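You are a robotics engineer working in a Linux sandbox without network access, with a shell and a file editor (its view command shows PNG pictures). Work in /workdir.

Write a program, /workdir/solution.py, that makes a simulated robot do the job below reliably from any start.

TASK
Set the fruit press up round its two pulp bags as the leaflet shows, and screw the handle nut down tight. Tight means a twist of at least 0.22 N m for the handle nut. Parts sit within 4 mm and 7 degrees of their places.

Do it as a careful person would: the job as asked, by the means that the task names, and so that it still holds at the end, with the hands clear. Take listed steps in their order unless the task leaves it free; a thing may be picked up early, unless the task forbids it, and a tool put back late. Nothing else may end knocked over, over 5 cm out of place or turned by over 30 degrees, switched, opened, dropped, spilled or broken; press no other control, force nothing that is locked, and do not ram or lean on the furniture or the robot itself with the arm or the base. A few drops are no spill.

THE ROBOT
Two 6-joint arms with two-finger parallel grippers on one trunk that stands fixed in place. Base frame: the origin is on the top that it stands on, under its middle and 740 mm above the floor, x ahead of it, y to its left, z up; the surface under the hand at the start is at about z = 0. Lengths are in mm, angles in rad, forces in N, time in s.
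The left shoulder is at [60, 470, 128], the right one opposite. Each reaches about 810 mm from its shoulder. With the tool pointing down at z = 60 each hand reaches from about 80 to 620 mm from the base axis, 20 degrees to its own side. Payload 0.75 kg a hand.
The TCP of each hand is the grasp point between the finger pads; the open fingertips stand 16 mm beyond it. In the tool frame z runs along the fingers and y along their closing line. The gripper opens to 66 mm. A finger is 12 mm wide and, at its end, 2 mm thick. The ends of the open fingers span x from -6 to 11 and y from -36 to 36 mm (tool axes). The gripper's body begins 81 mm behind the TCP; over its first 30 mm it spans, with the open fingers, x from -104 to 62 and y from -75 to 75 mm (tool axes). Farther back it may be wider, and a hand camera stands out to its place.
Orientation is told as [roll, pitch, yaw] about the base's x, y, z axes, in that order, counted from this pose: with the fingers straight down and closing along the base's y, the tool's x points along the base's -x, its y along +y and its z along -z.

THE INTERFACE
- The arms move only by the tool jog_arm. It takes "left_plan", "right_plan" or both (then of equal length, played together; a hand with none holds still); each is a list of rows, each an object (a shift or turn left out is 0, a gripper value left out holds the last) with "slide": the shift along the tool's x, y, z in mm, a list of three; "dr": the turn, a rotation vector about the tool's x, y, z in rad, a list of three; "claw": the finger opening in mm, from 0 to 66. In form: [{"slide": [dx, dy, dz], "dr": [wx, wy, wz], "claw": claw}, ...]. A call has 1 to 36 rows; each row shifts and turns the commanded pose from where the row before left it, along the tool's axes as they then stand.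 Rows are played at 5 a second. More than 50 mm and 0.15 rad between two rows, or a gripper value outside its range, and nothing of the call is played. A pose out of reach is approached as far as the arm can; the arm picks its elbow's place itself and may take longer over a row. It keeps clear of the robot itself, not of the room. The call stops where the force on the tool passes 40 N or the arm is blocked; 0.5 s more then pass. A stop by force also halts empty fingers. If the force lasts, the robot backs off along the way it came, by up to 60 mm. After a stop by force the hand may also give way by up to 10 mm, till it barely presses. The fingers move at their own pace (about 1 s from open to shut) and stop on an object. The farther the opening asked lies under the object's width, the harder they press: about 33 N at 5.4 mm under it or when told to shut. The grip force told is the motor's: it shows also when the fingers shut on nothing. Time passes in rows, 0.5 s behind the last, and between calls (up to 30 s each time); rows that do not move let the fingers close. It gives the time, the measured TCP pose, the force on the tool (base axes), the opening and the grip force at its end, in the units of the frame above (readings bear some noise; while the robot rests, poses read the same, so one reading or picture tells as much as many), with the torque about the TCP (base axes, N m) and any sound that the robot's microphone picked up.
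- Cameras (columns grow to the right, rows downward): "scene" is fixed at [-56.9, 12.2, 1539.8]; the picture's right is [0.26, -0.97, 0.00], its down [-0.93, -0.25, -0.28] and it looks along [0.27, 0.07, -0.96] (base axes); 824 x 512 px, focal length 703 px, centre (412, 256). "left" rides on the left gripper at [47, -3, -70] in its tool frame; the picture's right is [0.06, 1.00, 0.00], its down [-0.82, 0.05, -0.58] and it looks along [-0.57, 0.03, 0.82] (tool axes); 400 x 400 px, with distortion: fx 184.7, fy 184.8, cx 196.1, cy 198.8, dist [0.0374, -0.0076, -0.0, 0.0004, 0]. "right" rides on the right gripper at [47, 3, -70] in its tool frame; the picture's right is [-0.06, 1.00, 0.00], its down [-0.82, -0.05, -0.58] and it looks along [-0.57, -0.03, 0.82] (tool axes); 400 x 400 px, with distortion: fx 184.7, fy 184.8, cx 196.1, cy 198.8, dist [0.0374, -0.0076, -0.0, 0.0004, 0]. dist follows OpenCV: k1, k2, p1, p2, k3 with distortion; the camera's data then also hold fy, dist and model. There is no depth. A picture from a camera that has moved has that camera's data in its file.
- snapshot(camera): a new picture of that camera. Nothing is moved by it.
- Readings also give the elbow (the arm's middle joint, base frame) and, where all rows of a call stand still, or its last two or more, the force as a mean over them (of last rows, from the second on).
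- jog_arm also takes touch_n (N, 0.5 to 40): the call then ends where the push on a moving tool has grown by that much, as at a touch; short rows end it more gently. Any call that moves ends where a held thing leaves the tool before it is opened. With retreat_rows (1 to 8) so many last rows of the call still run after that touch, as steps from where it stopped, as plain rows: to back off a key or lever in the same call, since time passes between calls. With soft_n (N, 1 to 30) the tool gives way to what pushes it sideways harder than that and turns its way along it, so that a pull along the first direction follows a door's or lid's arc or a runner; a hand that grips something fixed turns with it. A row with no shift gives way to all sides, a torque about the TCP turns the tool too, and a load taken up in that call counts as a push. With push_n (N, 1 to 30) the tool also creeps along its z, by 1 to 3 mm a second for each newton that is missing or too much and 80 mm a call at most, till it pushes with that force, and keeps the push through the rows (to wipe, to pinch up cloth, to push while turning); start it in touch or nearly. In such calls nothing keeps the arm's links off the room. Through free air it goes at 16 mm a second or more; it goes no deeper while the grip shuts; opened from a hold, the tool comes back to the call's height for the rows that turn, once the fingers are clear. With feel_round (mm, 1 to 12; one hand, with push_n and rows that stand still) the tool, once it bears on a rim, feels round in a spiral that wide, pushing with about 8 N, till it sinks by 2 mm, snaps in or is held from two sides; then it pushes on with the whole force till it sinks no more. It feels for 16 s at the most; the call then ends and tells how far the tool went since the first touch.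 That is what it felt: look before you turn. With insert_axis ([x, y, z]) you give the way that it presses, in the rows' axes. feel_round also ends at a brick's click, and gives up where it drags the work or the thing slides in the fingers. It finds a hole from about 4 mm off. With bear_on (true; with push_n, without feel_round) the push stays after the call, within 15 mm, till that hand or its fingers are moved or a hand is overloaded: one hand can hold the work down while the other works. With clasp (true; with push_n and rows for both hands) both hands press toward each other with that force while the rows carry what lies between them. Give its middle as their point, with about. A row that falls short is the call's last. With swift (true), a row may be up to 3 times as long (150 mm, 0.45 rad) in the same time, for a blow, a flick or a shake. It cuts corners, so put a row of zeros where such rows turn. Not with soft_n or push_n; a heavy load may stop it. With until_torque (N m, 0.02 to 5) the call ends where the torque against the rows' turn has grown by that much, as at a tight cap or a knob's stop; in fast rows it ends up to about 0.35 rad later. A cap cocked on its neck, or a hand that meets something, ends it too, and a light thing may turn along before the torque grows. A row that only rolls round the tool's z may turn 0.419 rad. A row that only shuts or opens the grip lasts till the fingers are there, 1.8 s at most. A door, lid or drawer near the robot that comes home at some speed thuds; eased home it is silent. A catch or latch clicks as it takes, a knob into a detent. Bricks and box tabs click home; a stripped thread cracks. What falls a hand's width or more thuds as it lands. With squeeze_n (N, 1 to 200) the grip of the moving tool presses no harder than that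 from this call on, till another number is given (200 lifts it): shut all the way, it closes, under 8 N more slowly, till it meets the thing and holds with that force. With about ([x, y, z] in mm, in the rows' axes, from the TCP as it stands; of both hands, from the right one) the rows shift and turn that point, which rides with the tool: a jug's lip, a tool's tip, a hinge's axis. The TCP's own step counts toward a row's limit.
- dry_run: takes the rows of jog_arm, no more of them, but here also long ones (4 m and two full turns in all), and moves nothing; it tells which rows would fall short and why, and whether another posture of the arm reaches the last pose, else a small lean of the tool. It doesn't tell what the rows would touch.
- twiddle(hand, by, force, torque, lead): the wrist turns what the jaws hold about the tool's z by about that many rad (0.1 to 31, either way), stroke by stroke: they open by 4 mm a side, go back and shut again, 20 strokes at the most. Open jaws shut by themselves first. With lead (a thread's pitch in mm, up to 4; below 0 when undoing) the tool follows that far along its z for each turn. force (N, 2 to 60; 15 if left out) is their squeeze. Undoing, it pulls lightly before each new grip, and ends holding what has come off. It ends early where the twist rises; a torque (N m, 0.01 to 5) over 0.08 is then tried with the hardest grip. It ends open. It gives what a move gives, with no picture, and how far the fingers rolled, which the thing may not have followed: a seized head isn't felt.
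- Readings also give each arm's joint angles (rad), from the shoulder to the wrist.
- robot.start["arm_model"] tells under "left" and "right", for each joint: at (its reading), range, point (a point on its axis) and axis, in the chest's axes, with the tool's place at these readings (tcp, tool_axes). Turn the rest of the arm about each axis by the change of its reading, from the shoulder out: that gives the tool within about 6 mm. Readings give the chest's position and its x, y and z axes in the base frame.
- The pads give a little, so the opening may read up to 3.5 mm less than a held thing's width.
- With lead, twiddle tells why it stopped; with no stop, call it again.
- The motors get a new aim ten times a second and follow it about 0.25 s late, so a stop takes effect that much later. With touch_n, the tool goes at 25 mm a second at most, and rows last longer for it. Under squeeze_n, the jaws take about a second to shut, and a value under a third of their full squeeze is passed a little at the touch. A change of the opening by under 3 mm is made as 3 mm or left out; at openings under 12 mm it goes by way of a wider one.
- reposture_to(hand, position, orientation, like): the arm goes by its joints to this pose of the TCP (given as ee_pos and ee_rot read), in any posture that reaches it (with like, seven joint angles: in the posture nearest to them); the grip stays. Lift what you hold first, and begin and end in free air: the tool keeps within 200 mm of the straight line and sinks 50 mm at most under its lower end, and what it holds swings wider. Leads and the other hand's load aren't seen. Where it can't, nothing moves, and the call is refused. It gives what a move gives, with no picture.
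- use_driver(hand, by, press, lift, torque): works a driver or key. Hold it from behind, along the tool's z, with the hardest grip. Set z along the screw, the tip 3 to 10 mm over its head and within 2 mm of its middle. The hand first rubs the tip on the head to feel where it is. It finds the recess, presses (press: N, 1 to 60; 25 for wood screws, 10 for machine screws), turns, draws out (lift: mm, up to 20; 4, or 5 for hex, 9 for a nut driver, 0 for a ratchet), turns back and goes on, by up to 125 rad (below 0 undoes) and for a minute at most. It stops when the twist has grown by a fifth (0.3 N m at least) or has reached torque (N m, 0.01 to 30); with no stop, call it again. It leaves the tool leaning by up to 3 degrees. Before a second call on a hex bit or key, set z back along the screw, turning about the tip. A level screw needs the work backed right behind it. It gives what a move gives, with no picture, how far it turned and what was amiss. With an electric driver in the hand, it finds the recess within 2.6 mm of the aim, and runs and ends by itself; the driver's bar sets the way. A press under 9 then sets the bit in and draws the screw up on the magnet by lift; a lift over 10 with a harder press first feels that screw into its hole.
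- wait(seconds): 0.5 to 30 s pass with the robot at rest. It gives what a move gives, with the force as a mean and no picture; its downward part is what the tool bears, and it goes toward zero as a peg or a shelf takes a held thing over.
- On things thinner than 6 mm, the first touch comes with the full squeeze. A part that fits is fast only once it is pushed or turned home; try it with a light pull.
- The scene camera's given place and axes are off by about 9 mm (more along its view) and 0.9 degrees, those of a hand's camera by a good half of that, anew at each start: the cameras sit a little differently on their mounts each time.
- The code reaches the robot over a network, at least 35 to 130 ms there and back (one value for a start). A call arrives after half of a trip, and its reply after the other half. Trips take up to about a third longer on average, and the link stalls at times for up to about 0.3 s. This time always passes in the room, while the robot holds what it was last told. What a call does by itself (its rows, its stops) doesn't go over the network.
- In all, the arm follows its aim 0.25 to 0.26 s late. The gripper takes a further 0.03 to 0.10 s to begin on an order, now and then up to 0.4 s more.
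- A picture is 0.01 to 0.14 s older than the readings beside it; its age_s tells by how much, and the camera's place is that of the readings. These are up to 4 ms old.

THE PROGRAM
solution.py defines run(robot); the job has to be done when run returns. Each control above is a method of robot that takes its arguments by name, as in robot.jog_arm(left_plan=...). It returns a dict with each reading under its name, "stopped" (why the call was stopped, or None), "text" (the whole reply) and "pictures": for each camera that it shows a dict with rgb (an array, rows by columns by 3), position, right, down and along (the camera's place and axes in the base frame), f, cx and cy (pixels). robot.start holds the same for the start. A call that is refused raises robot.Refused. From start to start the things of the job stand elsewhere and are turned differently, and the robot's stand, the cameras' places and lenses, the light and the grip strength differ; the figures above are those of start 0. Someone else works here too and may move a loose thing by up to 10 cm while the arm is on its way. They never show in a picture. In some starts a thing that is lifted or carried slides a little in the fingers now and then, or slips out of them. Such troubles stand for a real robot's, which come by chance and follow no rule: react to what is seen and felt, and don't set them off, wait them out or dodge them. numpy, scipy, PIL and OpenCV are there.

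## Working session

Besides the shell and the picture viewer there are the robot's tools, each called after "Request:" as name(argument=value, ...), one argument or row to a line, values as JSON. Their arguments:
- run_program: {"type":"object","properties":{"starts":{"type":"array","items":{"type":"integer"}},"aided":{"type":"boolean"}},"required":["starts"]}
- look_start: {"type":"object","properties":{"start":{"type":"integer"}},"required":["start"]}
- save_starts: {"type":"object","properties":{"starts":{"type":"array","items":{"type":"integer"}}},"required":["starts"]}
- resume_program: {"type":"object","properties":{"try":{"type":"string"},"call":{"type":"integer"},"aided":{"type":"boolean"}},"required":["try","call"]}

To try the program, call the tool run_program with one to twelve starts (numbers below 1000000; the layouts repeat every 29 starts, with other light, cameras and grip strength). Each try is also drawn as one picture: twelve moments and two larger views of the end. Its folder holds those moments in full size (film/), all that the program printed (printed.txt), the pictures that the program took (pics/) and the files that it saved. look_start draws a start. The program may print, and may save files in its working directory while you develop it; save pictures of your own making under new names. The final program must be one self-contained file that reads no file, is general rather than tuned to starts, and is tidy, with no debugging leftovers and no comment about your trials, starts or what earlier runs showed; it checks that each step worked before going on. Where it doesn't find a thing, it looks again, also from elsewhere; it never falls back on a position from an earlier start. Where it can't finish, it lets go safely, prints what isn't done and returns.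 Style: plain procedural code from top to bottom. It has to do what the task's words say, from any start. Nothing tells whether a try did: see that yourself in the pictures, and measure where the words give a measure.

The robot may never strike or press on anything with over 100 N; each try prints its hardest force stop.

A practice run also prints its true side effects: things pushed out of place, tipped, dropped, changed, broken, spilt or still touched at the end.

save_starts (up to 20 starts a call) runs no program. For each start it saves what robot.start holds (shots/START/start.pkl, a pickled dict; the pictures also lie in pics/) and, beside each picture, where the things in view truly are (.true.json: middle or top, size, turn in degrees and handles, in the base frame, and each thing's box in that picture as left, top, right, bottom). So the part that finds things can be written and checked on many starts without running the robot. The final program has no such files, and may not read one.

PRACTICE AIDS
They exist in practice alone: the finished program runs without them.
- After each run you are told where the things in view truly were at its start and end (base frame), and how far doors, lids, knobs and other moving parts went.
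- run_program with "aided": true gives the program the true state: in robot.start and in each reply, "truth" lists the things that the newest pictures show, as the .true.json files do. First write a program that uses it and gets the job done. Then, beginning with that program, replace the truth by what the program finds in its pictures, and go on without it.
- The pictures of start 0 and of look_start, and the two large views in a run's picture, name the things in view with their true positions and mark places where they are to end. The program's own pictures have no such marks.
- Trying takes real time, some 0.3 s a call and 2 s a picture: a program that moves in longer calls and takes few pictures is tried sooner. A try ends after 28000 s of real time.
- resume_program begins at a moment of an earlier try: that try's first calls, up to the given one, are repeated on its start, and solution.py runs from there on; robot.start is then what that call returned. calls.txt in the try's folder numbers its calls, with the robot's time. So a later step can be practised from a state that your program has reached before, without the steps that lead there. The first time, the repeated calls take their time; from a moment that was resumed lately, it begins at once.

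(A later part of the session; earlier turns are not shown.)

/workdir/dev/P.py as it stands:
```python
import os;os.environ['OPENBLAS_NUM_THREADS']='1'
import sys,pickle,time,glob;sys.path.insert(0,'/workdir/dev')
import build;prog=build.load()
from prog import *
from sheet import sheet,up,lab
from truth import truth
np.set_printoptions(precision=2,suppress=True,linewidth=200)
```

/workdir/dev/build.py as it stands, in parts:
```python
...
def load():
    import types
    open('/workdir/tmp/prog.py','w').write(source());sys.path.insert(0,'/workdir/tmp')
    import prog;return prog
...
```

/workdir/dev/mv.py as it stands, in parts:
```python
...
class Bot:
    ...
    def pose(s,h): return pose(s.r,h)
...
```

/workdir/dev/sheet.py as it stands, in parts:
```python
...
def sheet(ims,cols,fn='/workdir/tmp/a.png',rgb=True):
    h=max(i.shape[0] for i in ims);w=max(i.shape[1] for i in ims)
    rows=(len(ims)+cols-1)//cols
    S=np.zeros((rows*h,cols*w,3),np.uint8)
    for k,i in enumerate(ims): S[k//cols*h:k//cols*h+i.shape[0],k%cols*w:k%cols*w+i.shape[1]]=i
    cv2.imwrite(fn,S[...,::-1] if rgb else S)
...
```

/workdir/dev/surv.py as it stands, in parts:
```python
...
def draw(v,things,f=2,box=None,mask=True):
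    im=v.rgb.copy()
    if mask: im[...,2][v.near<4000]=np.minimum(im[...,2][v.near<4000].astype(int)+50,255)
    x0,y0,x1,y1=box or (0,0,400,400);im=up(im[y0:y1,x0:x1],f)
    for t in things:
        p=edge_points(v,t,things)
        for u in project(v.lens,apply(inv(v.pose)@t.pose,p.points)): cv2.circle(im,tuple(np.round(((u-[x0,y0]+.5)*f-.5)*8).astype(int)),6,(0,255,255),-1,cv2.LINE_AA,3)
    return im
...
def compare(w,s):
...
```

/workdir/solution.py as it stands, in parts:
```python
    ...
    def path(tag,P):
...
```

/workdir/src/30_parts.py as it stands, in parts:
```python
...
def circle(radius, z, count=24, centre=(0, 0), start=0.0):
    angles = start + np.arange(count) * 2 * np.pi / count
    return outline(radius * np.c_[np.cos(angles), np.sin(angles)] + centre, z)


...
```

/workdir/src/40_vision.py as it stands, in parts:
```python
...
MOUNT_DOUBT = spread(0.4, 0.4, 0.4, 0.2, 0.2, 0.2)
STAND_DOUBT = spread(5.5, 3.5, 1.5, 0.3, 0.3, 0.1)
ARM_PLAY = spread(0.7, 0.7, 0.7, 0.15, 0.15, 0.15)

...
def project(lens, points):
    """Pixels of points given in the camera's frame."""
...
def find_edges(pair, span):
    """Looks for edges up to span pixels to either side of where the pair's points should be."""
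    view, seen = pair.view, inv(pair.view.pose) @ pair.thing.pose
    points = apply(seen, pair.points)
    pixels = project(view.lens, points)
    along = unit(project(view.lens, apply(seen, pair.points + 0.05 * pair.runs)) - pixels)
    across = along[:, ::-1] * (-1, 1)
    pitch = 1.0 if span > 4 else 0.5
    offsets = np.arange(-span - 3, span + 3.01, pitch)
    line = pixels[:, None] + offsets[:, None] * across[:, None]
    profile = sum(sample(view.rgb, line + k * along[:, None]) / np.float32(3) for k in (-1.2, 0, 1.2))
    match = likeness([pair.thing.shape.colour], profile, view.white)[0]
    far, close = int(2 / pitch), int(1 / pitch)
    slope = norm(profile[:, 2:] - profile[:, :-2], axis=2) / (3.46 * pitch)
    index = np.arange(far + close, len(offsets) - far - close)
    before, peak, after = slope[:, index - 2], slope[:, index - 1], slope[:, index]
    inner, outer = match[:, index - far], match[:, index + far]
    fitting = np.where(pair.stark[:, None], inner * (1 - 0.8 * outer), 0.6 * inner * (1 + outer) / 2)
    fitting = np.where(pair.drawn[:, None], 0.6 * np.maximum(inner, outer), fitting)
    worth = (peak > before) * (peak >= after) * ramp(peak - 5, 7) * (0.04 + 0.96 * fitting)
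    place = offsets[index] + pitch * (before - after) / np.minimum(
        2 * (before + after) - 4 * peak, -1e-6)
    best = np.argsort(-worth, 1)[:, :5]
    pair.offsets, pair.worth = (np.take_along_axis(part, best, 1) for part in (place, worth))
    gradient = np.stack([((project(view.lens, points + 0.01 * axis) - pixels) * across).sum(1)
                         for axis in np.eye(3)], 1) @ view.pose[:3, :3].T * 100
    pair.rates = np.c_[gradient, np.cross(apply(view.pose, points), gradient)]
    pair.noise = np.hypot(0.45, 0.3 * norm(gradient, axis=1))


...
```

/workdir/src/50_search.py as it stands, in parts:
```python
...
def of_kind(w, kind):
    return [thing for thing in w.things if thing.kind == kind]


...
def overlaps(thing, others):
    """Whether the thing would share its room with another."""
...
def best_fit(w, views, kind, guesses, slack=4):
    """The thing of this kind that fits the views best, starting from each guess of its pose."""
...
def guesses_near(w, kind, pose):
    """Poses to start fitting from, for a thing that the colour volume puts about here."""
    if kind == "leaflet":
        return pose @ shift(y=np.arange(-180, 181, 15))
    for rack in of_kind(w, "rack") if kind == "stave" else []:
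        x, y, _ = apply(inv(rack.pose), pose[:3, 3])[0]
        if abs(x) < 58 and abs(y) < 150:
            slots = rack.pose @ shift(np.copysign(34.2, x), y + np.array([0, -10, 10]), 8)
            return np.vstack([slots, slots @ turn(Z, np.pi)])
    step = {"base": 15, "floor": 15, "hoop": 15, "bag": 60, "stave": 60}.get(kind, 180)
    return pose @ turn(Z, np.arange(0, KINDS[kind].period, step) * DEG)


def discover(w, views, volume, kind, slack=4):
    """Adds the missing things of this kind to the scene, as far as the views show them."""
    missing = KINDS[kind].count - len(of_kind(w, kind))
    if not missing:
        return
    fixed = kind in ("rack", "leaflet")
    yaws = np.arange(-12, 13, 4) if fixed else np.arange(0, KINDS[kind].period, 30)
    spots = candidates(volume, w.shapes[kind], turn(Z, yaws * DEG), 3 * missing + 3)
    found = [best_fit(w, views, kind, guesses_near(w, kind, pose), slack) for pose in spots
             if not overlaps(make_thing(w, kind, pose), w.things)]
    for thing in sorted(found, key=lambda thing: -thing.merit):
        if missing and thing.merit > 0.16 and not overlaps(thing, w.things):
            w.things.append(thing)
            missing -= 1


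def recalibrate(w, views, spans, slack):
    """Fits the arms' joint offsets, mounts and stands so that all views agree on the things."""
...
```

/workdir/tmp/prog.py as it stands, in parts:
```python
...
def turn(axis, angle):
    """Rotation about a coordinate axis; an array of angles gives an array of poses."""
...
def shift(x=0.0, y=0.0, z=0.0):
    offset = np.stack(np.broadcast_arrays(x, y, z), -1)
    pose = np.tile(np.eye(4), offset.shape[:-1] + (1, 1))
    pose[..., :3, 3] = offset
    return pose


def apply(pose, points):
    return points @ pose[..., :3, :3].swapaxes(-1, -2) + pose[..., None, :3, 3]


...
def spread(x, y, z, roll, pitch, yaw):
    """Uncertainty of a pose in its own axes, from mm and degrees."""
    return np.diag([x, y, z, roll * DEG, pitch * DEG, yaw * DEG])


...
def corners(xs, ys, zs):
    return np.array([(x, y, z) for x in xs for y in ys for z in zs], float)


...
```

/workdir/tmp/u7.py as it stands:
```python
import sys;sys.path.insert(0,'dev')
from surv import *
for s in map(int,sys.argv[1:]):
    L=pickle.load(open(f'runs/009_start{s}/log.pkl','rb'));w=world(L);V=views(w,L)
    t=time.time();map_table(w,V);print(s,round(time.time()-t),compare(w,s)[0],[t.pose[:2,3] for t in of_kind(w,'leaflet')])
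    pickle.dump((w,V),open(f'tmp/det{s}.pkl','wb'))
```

View /workdir/tmp/a.png

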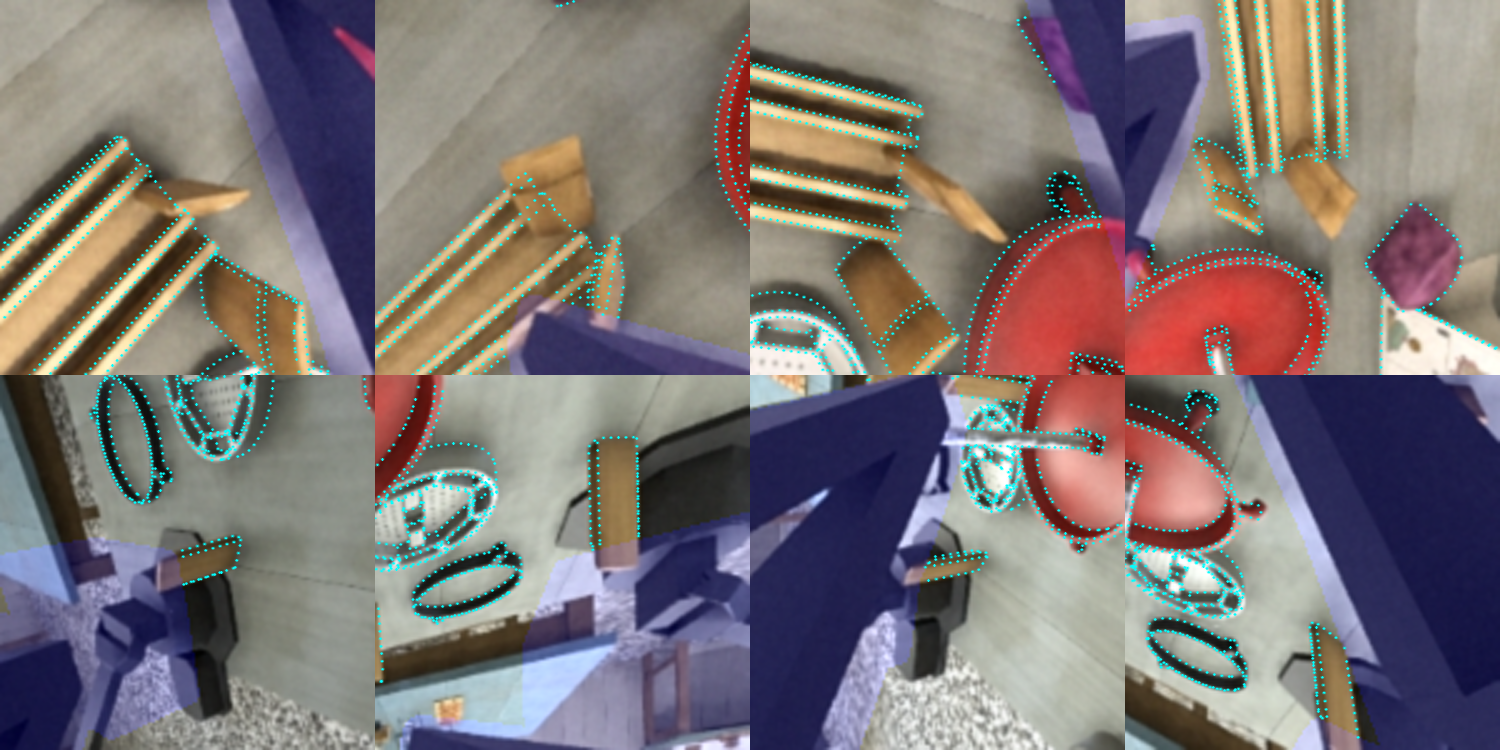

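```bash
cd /workdir && python - <<'E'
p='src/50_search.py';s=open(p).read()
def rep(a,b):
    global s
    assert a in s,a
    s=s.replace(a,b)
rep('''    for rack in of_kind(w, "rack") if kind == "stave" else []:
        x, y, _ = apply(inv(rack.pose), pose[:3, 3])[0]
        if abs(x) < 58 and abs(y) < 150:
            slots = rack.pose @ shift(np.copysign(34.2, x), y + np.array([0, -10, 10]), 8)
            return np.vstack([slots, slots @ turn(Z, np.pi)])
    step = {"base": 15, "floor": 15, "hoop": 15, "bag": 60, "stave": 60}.get(kind, 180)
    return pose @ turn(Z, np.arange(0, KINDS[kind].period, step) * DEG)
''','''    step = {"base": 15, "floor": 15, "hoop": 15, "bag": 60, "stave": 60}.get(kind, 180)
    guesses = pose @ turn(Z, np.arange(0, KINDS[kind].period, step) * DEG)
    for rack in of_kind(w, "rack") if kind == "stave" else []:
        x, y, _ = apply(inv(rack.pose), pose[:3, 3])[0]
        if abs(x) < 54 and abs(y) < 148:
            slots = rack.pose @ shift(np.copysign(34.2, x), y + np.array([0, -10, 10]), 8)
            return np.vstack([shift(z=8) @ guesses, slots, slots @ turn(Z, np.pi)])
    return guesses
''')
rep('''        if missing and thing.merit > 0.16 and not overlaps(thing, w.things):
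            w.things.append(thing)
            missing -= 1
''','''        if missing and thing.merit > 0.16 and not overlaps(thing, w.things):
            thing = best_fit(w, views, kind, [thing.pose], 1)
            if thing.merit > 0.16:
                w.things.append(thing)
                missing -= 1
''')
open(p,'w').write(s)
p='src/40_vision.py';s=open(p).read()
rep("    place = offsets[index] + pitch * (before","    place = BLUR_SHRINK + offsets[index] + pitch * (before")
rep("ARM_PLAY =","BLUR_SHRINK = 0.07  # pixels by which blur makes an outline seem to lie farther in\nARM_PLAY =")
rep("STAND_DOUBT = spread(5.5, 3.5, 1.5,","STAND_DOUBT = spread(5.5, 3, 1,")
open(p,'w').write(s)
E
cat > tmp/u10.py <<'E'
import sys;sys.path.insert(0,'dev')
from surv import *
for s in (21,7,17):
  for b in (0,.07,.14):
    w,V=pickle.load(open(f'tmp/det{s}.pkl','rb'));prog.BLUR_SHRINK=b
    for a in w.arms: a.errors[12:15]*=[1,3.5/3,1.5]
    for i in range(3): recalibrate(w,V,(3,2),6)
    print(s,b,compare(w,s)[0][:118],np.mean([t.support for t in w.things]).round(4),[a.stand[:3,3] for a in w.arms])
E
python tmp/u10.py & python tmp/u7.py 9; wait; grep -n "stand, corners" src/20_arms.py
```

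```text
21 0 n=22 scale 0.52% ba 2.0/-0 fl 2.0/-0 st 1.5/0 st 1.7/0 st 0.4/-1 st 1.1/-0 st 1.7/0 st 1.4/-0 st 1.2/0 st 1.8/-1 ho 2. 0.7107 [array([ 58.31, 472.24, 129.59]), array([  62.05, -472.38,  129.21])]
21 0.07 n=22 scale 0.39% ba 1.9/-0 fl 1.7/-0 st 1.1/-0 st 1.2/-0 st 0.3/-1 st 1.0/-0 st 1.3/0 st 1.1/-0 st 1.0/1 st 1.3/-1 ho  0.7091 [array([ 58.52, 471.7 , 129.21]), array([  62.14, -471.86,  128.82])]
21 0.14 n=22 scale 0.26% ba 1.9/-0 fl 1.4/-0 st 0.6/-0 st 0.7/-0 st 0.2/-1 st 0.9/-0 st 0.9/0 st 0.8/-0 st 0.7/1 st 0.7/-1 ho  0.7023 [array([ 58.83, 471.07, 128.8 ]), array([  62.2 , -471.36,  128.44])]
7 0 n=22 scale 0.62% ba 1.6/-0 fl 1.7/-0 st 2.0/0 st 2.3/-0 st 2.2/-1 st 1.5/1 st 1.7/-0 st 1.0/-0 st 2.7/-1 st 1.0/-0 ho  0.7531 [array([ 60.65, 472.64, 129.9 ]), array([  60.  , -472.49,  128.54])]
7 0.07 n=22 scale 0.50% ba 1.6/-0 fl 1.4/-0 st 1.5/0 st 1.9/-0 st 1.9/-0 st 1.3/0 st 1.4/-0 st 0.8/-0 st 2.3/-1 st 0.9/-1 ho  0.7522 [array([ 60.75, 472.19, 129.68]), array([  60.2 , -471.96,  128.09])]
7 0.14 n=22 scale 0.40% ba 1.7/-0 fl 1.2/-0 st 1.2/0 st 1.6/-0 st 1.7/-0 st 1.1/0 st 1.1/-0 st 0.6/-0 st 2.0/-1 st 0.8/-1 ho  0.7485 [array([ 60.84, 471.77, 129.46]), array([  60.33, -471.5 ,  127.65])]
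17 0 n=22 scale 0.54% ba 1.9/0 fl 2.2/-0 st 1.2/1 st 2.1/-1 st 0.9/1 st 1.1/0 st 2.7/0 st 1.6/0 st 1.1/-1 st 0.7/1 ho 1.9/0 0.7539 [array([ 60.9 , 472.61, 129.47]), array([  59.23, -472.67,  129.09])]
17 0.07 n=22 scale 0.41% ba 2.0/0 fl 1.9/-0 st 1.1/0 st 1.5/-1 st 0.7/1 st 1.0/-0 st 2.2/-0 st 1.3/0 st 0.9/-1 st 0.6/1 ho 1.4 0.7514 [array([ 61.1 , 472.09, 129.2 ]), array([  59.23, -472.17,  128.63])]
17 0.14 n=22 scale 0.30% ba 2.1/0 fl 1.5/-0 st 1.0/0 st 1.0/-0 st 0.5/1 st 0.8/-0 st 1.6/-0 st 1.0/-0 st 0.7/-1 st 0.5/1 ho 1. 0.7494 [array([ 61.16, 471.54, 129.  ]), array([  59.26, -471.65,  128.16])]
9 38 n=22 scale 0.41% ba 2.1/-0 fl 1.0/-0 st 1.3/-0 st 1.7/0 st 0.8/-0 st 1.2/0 st 1.5/0 st 0.1/0 st 1.7/1 st 2.1/-1 ho 0.6/-0 ba 1.1/1 bo 1.9/-0 bl 1.8/0 ba 2.1/-0 bo 2.4/0
   merit ba 0.44 ra 0.56 le 0.51 fl 0.72 ba 0.90 ba 0.87 ho 0.46 pl 0.81 wa 0.60 nu 0.80 st 0.65 st 0.65 st 0.64 st 0.60 st 0.61 st 0.63 st 0.59 st 0.55 bo 0.74 bo 0.67 bl 0.76 bl 0.74 [array([ 618.55, -168.99])]
90:        apply(arm.stand, corners((-100, 100), (-100, 100), (-128, 20)))]
```

```bash
cd /workdir && python - <<'E'
p='src/40_vision.py';s=open(p).read()
s=s.replace("BLUR_SHRINK + ","").replace("BLUR_SHRINK = 0.07  # pixels by which blur makes an outline seem to lie farther in\n","").replace("spread(5.5, 3, 1,","spread(5.5, 2.5, 0.4,")
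open(p,'w').write(s)
import sys;sys.path.insert(0,'/workdir/dev')
from surv import *
w,V=pickle.load(open('tmp/det9.pkl','rb'))
ims=[]
for i in (16,18,19,7):
    v=V[i];im=draw(v,[],1.2)
    for a in w.arms:
        for u in project(v.lens,apply(inv(v.pose)@a.stand,corners((-100, 100), (-100, 100), (-128, 20)))): cv2.circle(im,tuple((u*1.2).astype(int).tolist()),3,(255,0,0),-1)
    ims.append(im)
sheet(ims,4)
E
```

```text
(no output)
```

View /workdir/tmp/a.png

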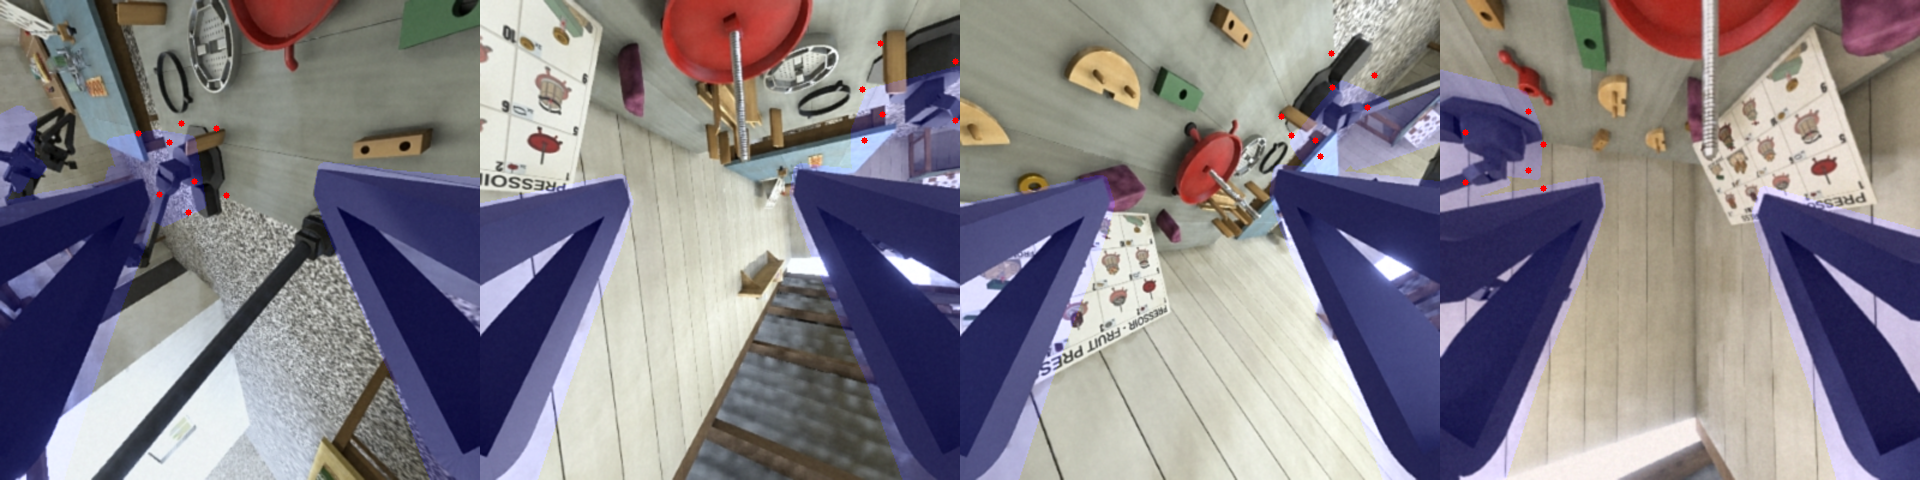

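```bash
cd /workdir && ls . src dev && cat src/10_geometry.py src/20_arms.py src/30_parts.py
```

```text
.:
dev
pics
runs
shots
solution.py
src
start0
tmp

dev:
P.py
__pycache__
build.py
fit.py
kin.py
models.py
mv.py
plot.py
shapefit.py
sheet.py
surv.py
truth.py

src:
10_geometry.py
20_arms.py
30_parts.py
40_vision.py
50_search.py
"""Builds the fruit press round its two pulp bags and screws the handle nut down.

The hand cameras find the parts and calibrate both arms on them. Each part is then looked at,
picked up, measured in the fingers, lowered to its place and looked at again.
Lengths are in mm and angles in rad; a pose is a 4 x 4 matrix in the base frame.
"""
from types import SimpleNamespace as Record

import cv2
import numpy as np
from numpy.linalg import inv, norm
from scipy.linalg import block_diag
from scipy.spatial import cKDTree
from scipy.spatial.transform import Rotation

DEG = np.pi / 180
X, Y, Z = 0, 1, 2


# ---------------------------------------------------------------- poses

def turn(axis, angle):
    """Rotation about a coordinate axis; an array of angles gives an array of poses."""
    angle = np.asarray(angle, float)
    pose = np.tile(np.eye(4), angle.shape + (1, 1))
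    i, j = (axis + 1) % 3, (axis + 2) % 3
    pose[..., i, i] = pose[..., j, j] = np.cos(angle)
    pose[..., j, i] = np.sin(angle)
    pose[..., i, j] = -np.sin(angle)
    return pose


def shift(x=0.0, y=0.0, z=0.0):
    offset = np.stack(np.broadcast_arrays(x, y, z), -1)
    pose = np.tile(np.eye(4), offset.shape[:-1] + (1, 1))
    pose[..., :3, 3] = offset
    return pose


def apply(pose, points):
    return points @ pose[..., :3, :3].swapaxes(-1, -2) + pose[..., None, :3, 3]


def step_pose(step):
    """Pose from a shift and a rotation vector."""
    pose = shift(*step[:3])
    pose[:3, :3] = cv2.Rodrigues(np.array(step[3:], float))[0]
    return pose


def pose_step(pose):
    return np.r_[pose[:3, 3], Rotation.from_matrix(pose[:3, :3]).as_rotvec()]


def twists(pose):
    """Turns a small step in the pose's own axes into a twist about the base's origin."""
    rotation = pose[:3, :3]
    matrix = block_diag(rotation, rotation)
    matrix[:3, 3:] = np.cross(pose[:3, 3], rotation.T).T
    return matrix


def heading(pose):
    return np.arctan2(pose[Y, X], pose[X, X])


def wrap(angle):
    return (angle + np.pi) % (2 * np.pi) - np.pi


def unit(vectors):
    return vectors / (norm(vectors, axis=-1, keepdims=True) + 1e-12)


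def spread(x, y, z, roll, pitch, yaw):
    """Uncertainty of a pose in its own axes, from mm and degrees."""
    return np.diag([x, y, z, roll * DEG, pitch * DEG, yaw * DEG])


# ---------------------------------------------------------------- the arms' geometry

UPPER_ARM, FOREARM, WRIST_TO_TCP = (59.55, 300.0), 300.0, 199.8
JOINT_LOW = np.array([-2.6, -1.6, 0.6, -2.95, 0.27, -2.95])
JOINT_HIGH = np.array([2.6, 1.15, 2.9, 2.95, 2.1, 2.95])
FINGERS_DOWN = turn(Y, np.pi)
FLANGE = turn(Y, np.pi / 2)
WIDE_OPEN = 66.0


def links(arm, joints):
    """Poses of upper arm, forearm, wrist and tool when the motors read these angles."""
    q = np.moveaxis(joints + arm.offsets, -1, 0)
    upper = arm.stand @ turn(Z, arm.sense * q[0]) @ turn(Y, q[1])
    fore = upper @ shift(UPPER_ARM[0], 0, UPPER_ARM[1]) @ turn(Y, q[2] - np.pi / 2)
    wrist = fore @ shift(FOREARM) @ turn(X, arm.sense * q[3]) @ turn(Y, q[4])
    tool = wrist @ shift(WRIST_TO_TCP) @ turn(X, arm.sense * q[5]) @ FLANGE
    return upper, fore, wrist, tool


def tool_pose(arm, joints):
    return links(arm, joints)[3]


def solve_joints(arm, tool):
    """Motor angles with the elbow up and the wrist bent forward; nan when out of reach."""
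    tool = inv(arm.stand) @ tool
    wrist = tool[..., :3, 3] - WRIST_TO_TCP * tool[..., :3, Z]
    upper, crank = np.hypot(*UPPER_ARM), np.arctan2(*UPPER_ARM)
    cosine = ((wrist ** 2).sum(-1) - upper ** 2 - FOREARM ** 2) / (2 * upper * FOREARM)
    bend = np.arccos(np.where(abs(cosine) <= 1, cosine, np.nan))
    waist = np.arctan2(wrist[..., Y], wrist[..., X])
    shoulder = (np.arctan2(norm(wrist[..., :2], axis=-1), wrist[..., Z]) - crank
                - np.arctan2(FOREARM * np.sin(bend), upper + FOREARM * np.cos(bend)))
    rest = turn(Y, np.pi / 2 - shoulder - bend - crank) @ turn(Z, -waist) @ tool @ FLANGE.T
    return np.stack([arm.sense * waist, shoulder, bend + crank,
                     arm.sense * np.arctan2(rest[..., Y, X], -rest[..., Z, X]),
                     np.arccos(np.clip(rest[..., X, X], -1, 1)),
                     arm.sense * np.arctan2(rest[..., X, Y], rest[..., X, Z])], -1) - arm.offsets


def reach(arm, tool):
    """Like solve_joints, but also nan where a joint would leave its range."""
    joints = solve_joints(arm, tool)
    within = ((joints >= JOINT_LOW) & (joints <= JOINT_HIGH)).all(-1, keepdims=True)
    return np.where(within, joints, np.nan)


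def joint_twists(arm, joints):
    upper, fore, wrist, _ = links(arm, joints)
    axes = np.array([arm.sense * arm.stand[:3, Z], upper[:3, Y], fore[:3, Y],
                     arm.sense * fore[:3, X], wrist[:3, Y], arm.sense * wrist[:3, X]])
    points = np.array([link[:3, 3] for link in (upper, upper, fore, wrist, wrist, wrist)])
    return np.c_[np.cross(points, axes), axes].T


def leaning(azimuth, tilt, roll=0.0):
    """A tool that points along the azimuth, tilted from straight down; camera below at roll 0."""
    return turn(Z, azimuth) @ turn(Y, -np.asarray(tilt)) @ FINGERS_DOWN @ turn(Z, roll)


def finger_section(z):
    """A finger's extent at this z of the tool: from and to along x, and outward from its pad."""
    return [np.interp(z, [-62, -42, -25, -4, 16], values) for values in (
        [-31, -23, -15.5, -8, -1], [31, 23, 17.3, 13.1, 9.1], [4, 4, 2, 0, 0],
        [27, 27, 19, 10, 1.5])]


def corners(xs, ys, zs):
    return np.array([(x, y, z) for x in xs for y in ys for z in zs], float)


HAND_BOXES = [((-32, 32), (-75, 75), (-112, -81)), ((-30, 30), (-35, 35), (-175, -112)),
              ((44, 62), (-12, 12), (-86, -62)), ((-110, -60), (-21, 21), (-135, -95)),
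              ((-60, -30), (-15, 15), (-140, -110))]


def arm_pieces(arm, joints, opening):
    """The arm as convex pieces, each given by its corners in the base frame."""
    upper, fore, _, tool = links(arm, joints)
    pieces = [corners(*box) for box in HAND_BOXES]
    for side in (1, -1):
        for span in ((16, -4), (-4, -25), (-25, -42), (-42, -66)):
            pieces.append(np.vstack([
                corners((low, high), side * (opening / 2 + np.array([inner, outer])), [z])
                for z, (low, high, inner, outer) in zip(span, map(finger_section, span))]))
    return [apply(tool, piece) for piece in pieces] + [
        apply(fore, corners((-30, 330), (-36, 36), (-28, 28))),
        apply(upper, corners((-30, 70), (-45, 45), (0, 330))),
        apply(arm.stand, corners((-100, 100), (-100, 100), (-128, 20)))]


# ---------------------------------------------------------------- the shapes of the things

def outline(points, z):
    return np.c_[np.array(points, float), np.full(len(points), float(z))]


def circle(radius, z, count=24, centre=(0, 0), start=0.0):
    angles = start + np.arange(count) * 2 * np.pi / count
    return outline(radius * np.c_[np.cos(angles), np.sin(angles)] + centre, z)


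def oblong(half_x, half_y, z, centre=(0, 0)):
    return outline(np.array([[1, 1], [-1, 1], [-1, -1], [1, -1]]) * (half_x, half_y) + centre, z)


def arc(radius, half_angle, count):
    angles = np.linspace(-half_angle, half_angle, count)
    return radius * np.c_[np.cos(angles), np.sin(angles)]


def loft(rings, hollow=False):
    """Vertices and triangles of the solid through these rings; a hollow one closes on itself."""
    count, levels = len(rings[0]), len(rings)
    here, ahead = np.arange(count), np.roll(np.arange(count), -1)
    faces = []
    for level in range(levels if hollow else levels - 1):
        low, high = level * count, (level + 1) % levels * count
        faces += [np.c_[low + here, low + ahead, high + ahead],
                  np.c_[low + here, high + ahead, high + here]]
    if not hollow:
        hub, top = np.full(count, levels * count), (levels - 1) * count
        faces += [np.c_[hub, ahead, here], np.c_[hub + 1, top + here, top + ahead]]
        rings = list(rings) + [rings[0].mean(0), rings[-1].mean(0)]
    return np.vstack(rings), np.vstack(faces)


def lathe(profile, count=24, centre=(0, 0), hollow=False, start=0.0):
    return loft([circle(radius, z, count, centre, start) for radius, z in profile], hollow)


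def box(half_x, half_y, low, high, centre=(0, 0)):
    return loft([oblong(half_x, half_y, z, centre) for z in (low, high)])


def moved(pose, solid):
    return apply(pose, solid[0]), solid[1]


def rod(start, end, radius):
    """A round bar between two points of the x-z plane."""
    run = np.subtract(end, start)
    return moved(shift(start[0], 0, start[1]) @ turn(Y, np.arctan2(*run)),
                 lathe([(radius, 0), (radius, norm(run))], 10))


def skin_points(triangles, spacing):
    """Points all over the triangles, about so far apart."""
    points = []
    for triangle in triangles:
        sides = norm(np.roll(triangle, 1, 0) - np.roll(triangle, 2, 0), axis=1)
        apex, first, second = np.roll(triangle, -sides.argmin(), 0)
        across = np.linspace(first, second, int(2 * sides.min() / spacing) + 2)
        along = np.linspace(0, 1, int(2 * sides.max() / spacing) + 2)[:, None, None]
        points.append((apex + along * (across - apex)).reshape(-1, 3))
    points = np.vstack(points)
    cells = np.round(points / spacing).astype(int) @ [1 << 24, 1 << 12, 1]
    return points[np.unique(cells, return_index=True)[1]]


def make_shape(colour, solids, marks=(), crease=0.85, spacing=2.5):
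    """Faces, edges and skin of a thing; marks are outlines drawn on faces that look up."""
    triangles, edges = [], []
    for vertices, faces in solids:
        corner = vertices[faces]
        normals = unit(np.cross(corner[:, 1] - corner[:, 0], corner[:, 2] - corner[:, 0]))
        ends = np.vstack([faces[:, [0, 1]], faces[:, [1, 2]], faces[:, [2, 0]]])
        order = np.argsort(ends.min(1) * len(vertices) + ends.max(1), kind="stable")
        one, other = normals[order[0::2] % len(faces)], normals[order[1::2] % len(faces)]
        edge = np.concatenate([vertices[ends[order[0::2]]], one[:, None], other[:, None]], 1)
        edges.append(edge[(one * other).sum(1) < 0.9999])
        triangles.append(corner)
    for mark in marks:
        up = np.tile([0, 0, 1.0], (len(mark), 1))
        edges.append(np.stack([mark, np.roll(mark, -1, 0), up, up], 1))
    triangles, edges = np.vstack(triangles), np.vstack(edges)
    bend = (edges[:, 2] * edges[:, 3]).sum(1)
    skin = skin_points(triangles, spacing)
    low, high = triangles.min((0, 1)), triangles.max((0, 1))
    return Record(colour=colour, triangles=triangles, edges=edges, drawn=bend > 0.9999,
                  sharp=(bend < crease) | (bend > 0.9999), skin=skin, low=low, high=high,
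                  middle=(low + high) / 2, radius=norm(skin - (low + high) / 2, axis=1).max())


def base_shape():
    solids = [lathe([(102.5, 38.1), (112, 67.1), (106.9, 67.1), (99.1, 49)], 48),
              lathe([(7.5, 56), (7.5, 245), (5.2, 253)], 12), box(10, 20, 49, 56.2),
              rod((-105, 44.5), (-132, 39), 6.8)]
    for leg in turn(Z, np.arange(3) * 120 * DEG):
        solids += [moved(leg, lathe([(16, 0), (16, 5.5)], 16, (112.6, 0))),
                   moved(leg, rod((114.7, 6), (89.4, 42), 9))]
    return make_shape("red", solids, crease=0.75)


def floor_shape():
    octagon = [(apothem / np.cos(np.pi / 8), z)
               for apothem, z in ((59.5, 6), (58, 21.8), (55.35, 21.8), (55.35, 6))]
    wedge = loft([outline([(63.7, -tip), (74.4, -heel), (74.4, heel), (63.7, tip)], z)
                  for tip, heel, z in ((3.07, 7.35, 6), (1.44, 5.83, 21.75))])
    solids = [lathe([(80, 0), (80, 24), (76, 24), (73.55, 6)], 48),
              lathe(octagon, 8, hollow=True, start=np.pi / 8)]
    solids += [moved(turn(Z, (k + 0.5) * np.pi / 4), wedge) for k in range(8)]
    solids += [box(8.6, 15.2, 6, 16.5, (0, y)) for y in (-38.7, 38.7)]
    return make_shape("grey", solids, [oblong(10.4, 20.6, 6.02)])


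def stave_shape():
    return make_shape("wood", [loft([
        outline(np.r_[arc(radius, np.arcsin(21 / radius), 7), [(60, 21), (60, -21)]] - (66.5, 0), z)
        for radius, z in ((73, 0), (73, 94), (69.2, 94.01), (69.2, 112), (66, 120))])])


def bag_shape():
    return make_shape("purple", [loft([
        outline(arc(radius, np.arccos(flat / radius), 15) - (31, 0), z)
        for radius, flat, z in ((49.2, 12, 0), (51.7, 11.2, 6.5), (51.2, 11.2, 87.6),
                                (48.1, 12.1, 91.5))])], crease=-2)


def hoop_shape():
    ring = lathe([(72.8, 0), (72.8, 17.6), (70.8, 17.6), (70.8, 0)], 48, hollow=True)
    return make_shape("dark", [ring] + [box(5.5, 11, 0.8, 17.2, (0, y)) for y in (-82.5, 82.5)])


def board_shape():
    rim = arc(58.5, np.arccos(0.84 / 58.5), 19)
    stations = [0, 6, 12, 18]
    notch = np.c_[np.interp(range(19), stations, [0.84, 9.5, 9.5, 0.84]),
                  np.interp(range(19), stations, [-9.7, -9.7, 9.7, 9.7])]
    slab = loft([np.array([(*inner, 0), (*inner, 15.6), (*outer, 15.6), (*outer, 0)])
                 for inner, outer in zip(notch, rim)])
    pegs = [lathe([(4.9, 15.6), (4.9, 36), (2.7, 40)], 12, (24, y)) for y in (-26, 26)]
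    return make_shape("wood", [moved(shift(-29.5), solid) for solid in [slab] + pegs], crease=0.8)


def block_shape():
    return make_shape("wood", [box(41, 12, 0, 34)],
                      [circle(5.5, 34.01, 16, (x, 0)) for x in (-24, 24)])


def plate_shape():
    return make_shape("green", [box(20, 52, 0, 21.8)], [circle(8.6, 21.81, 16)])


def washer_shape():
    return make_shape("brass", [lathe([(20.6, 0), (20.6, 11), (9, 11), (9, 0)], hollow=True)])


def nut_shape():
    solids = [lathe([(17.5, 0), (17.5, 33.7), (8.3, 33.7), (8.3, 0)], hollow=True)]
    ball = [(9.2 * np.sin(a), 16 - 9.2 * np.cos(a)) for a in np.linspace(0.2, np.pi - 0.2, 7)]
    for side in (1, -1):
        solids += [rod((side * 15, 16), (side * 56, 16), 5), lathe(ball, 12, (side * 56, 0))]
    return make_shape("red", solids, crease=0.6)


def rack_shape():
    return make_shape("wood", [box(50, 144.9, 0, 8)] + [
        box(4.2, 145, 0, 28.3, (x, 0)) for x in (-46.2, -22.2, 22.2, 46.2)], spacing=4)


def leaflet_shape():
    return make_shape("pale", [moved(turn(Y, 29.5 * DEG), box(1, 211, 1, 305))], spacing=6)


# How to make each shape, how many there are, and after how many degrees it looks the same again.
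KINDS = {kind: Record(make=make, count=count, period=period) for kind, make, count, period in (
    ("base", base_shape, 1, 360), ("rack", rack_shape, 1, 180), ("leaflet", leaflet_shape, 1, 360),
    ("floor", floor_shape, 1, 180), ("bag", bag_shape, 2, 360), ("hoop", hoop_shape, 1, 180),
    ("plate", plate_shape, 1, 180), ("washer", washer_shape, 1, 15), ("nut", nut_shape, 1, 180),
    ("stave", stave_shape, 8, 360), ("board", board_shape, 2, 360), ("block", block_shape, 2, 180))}
```

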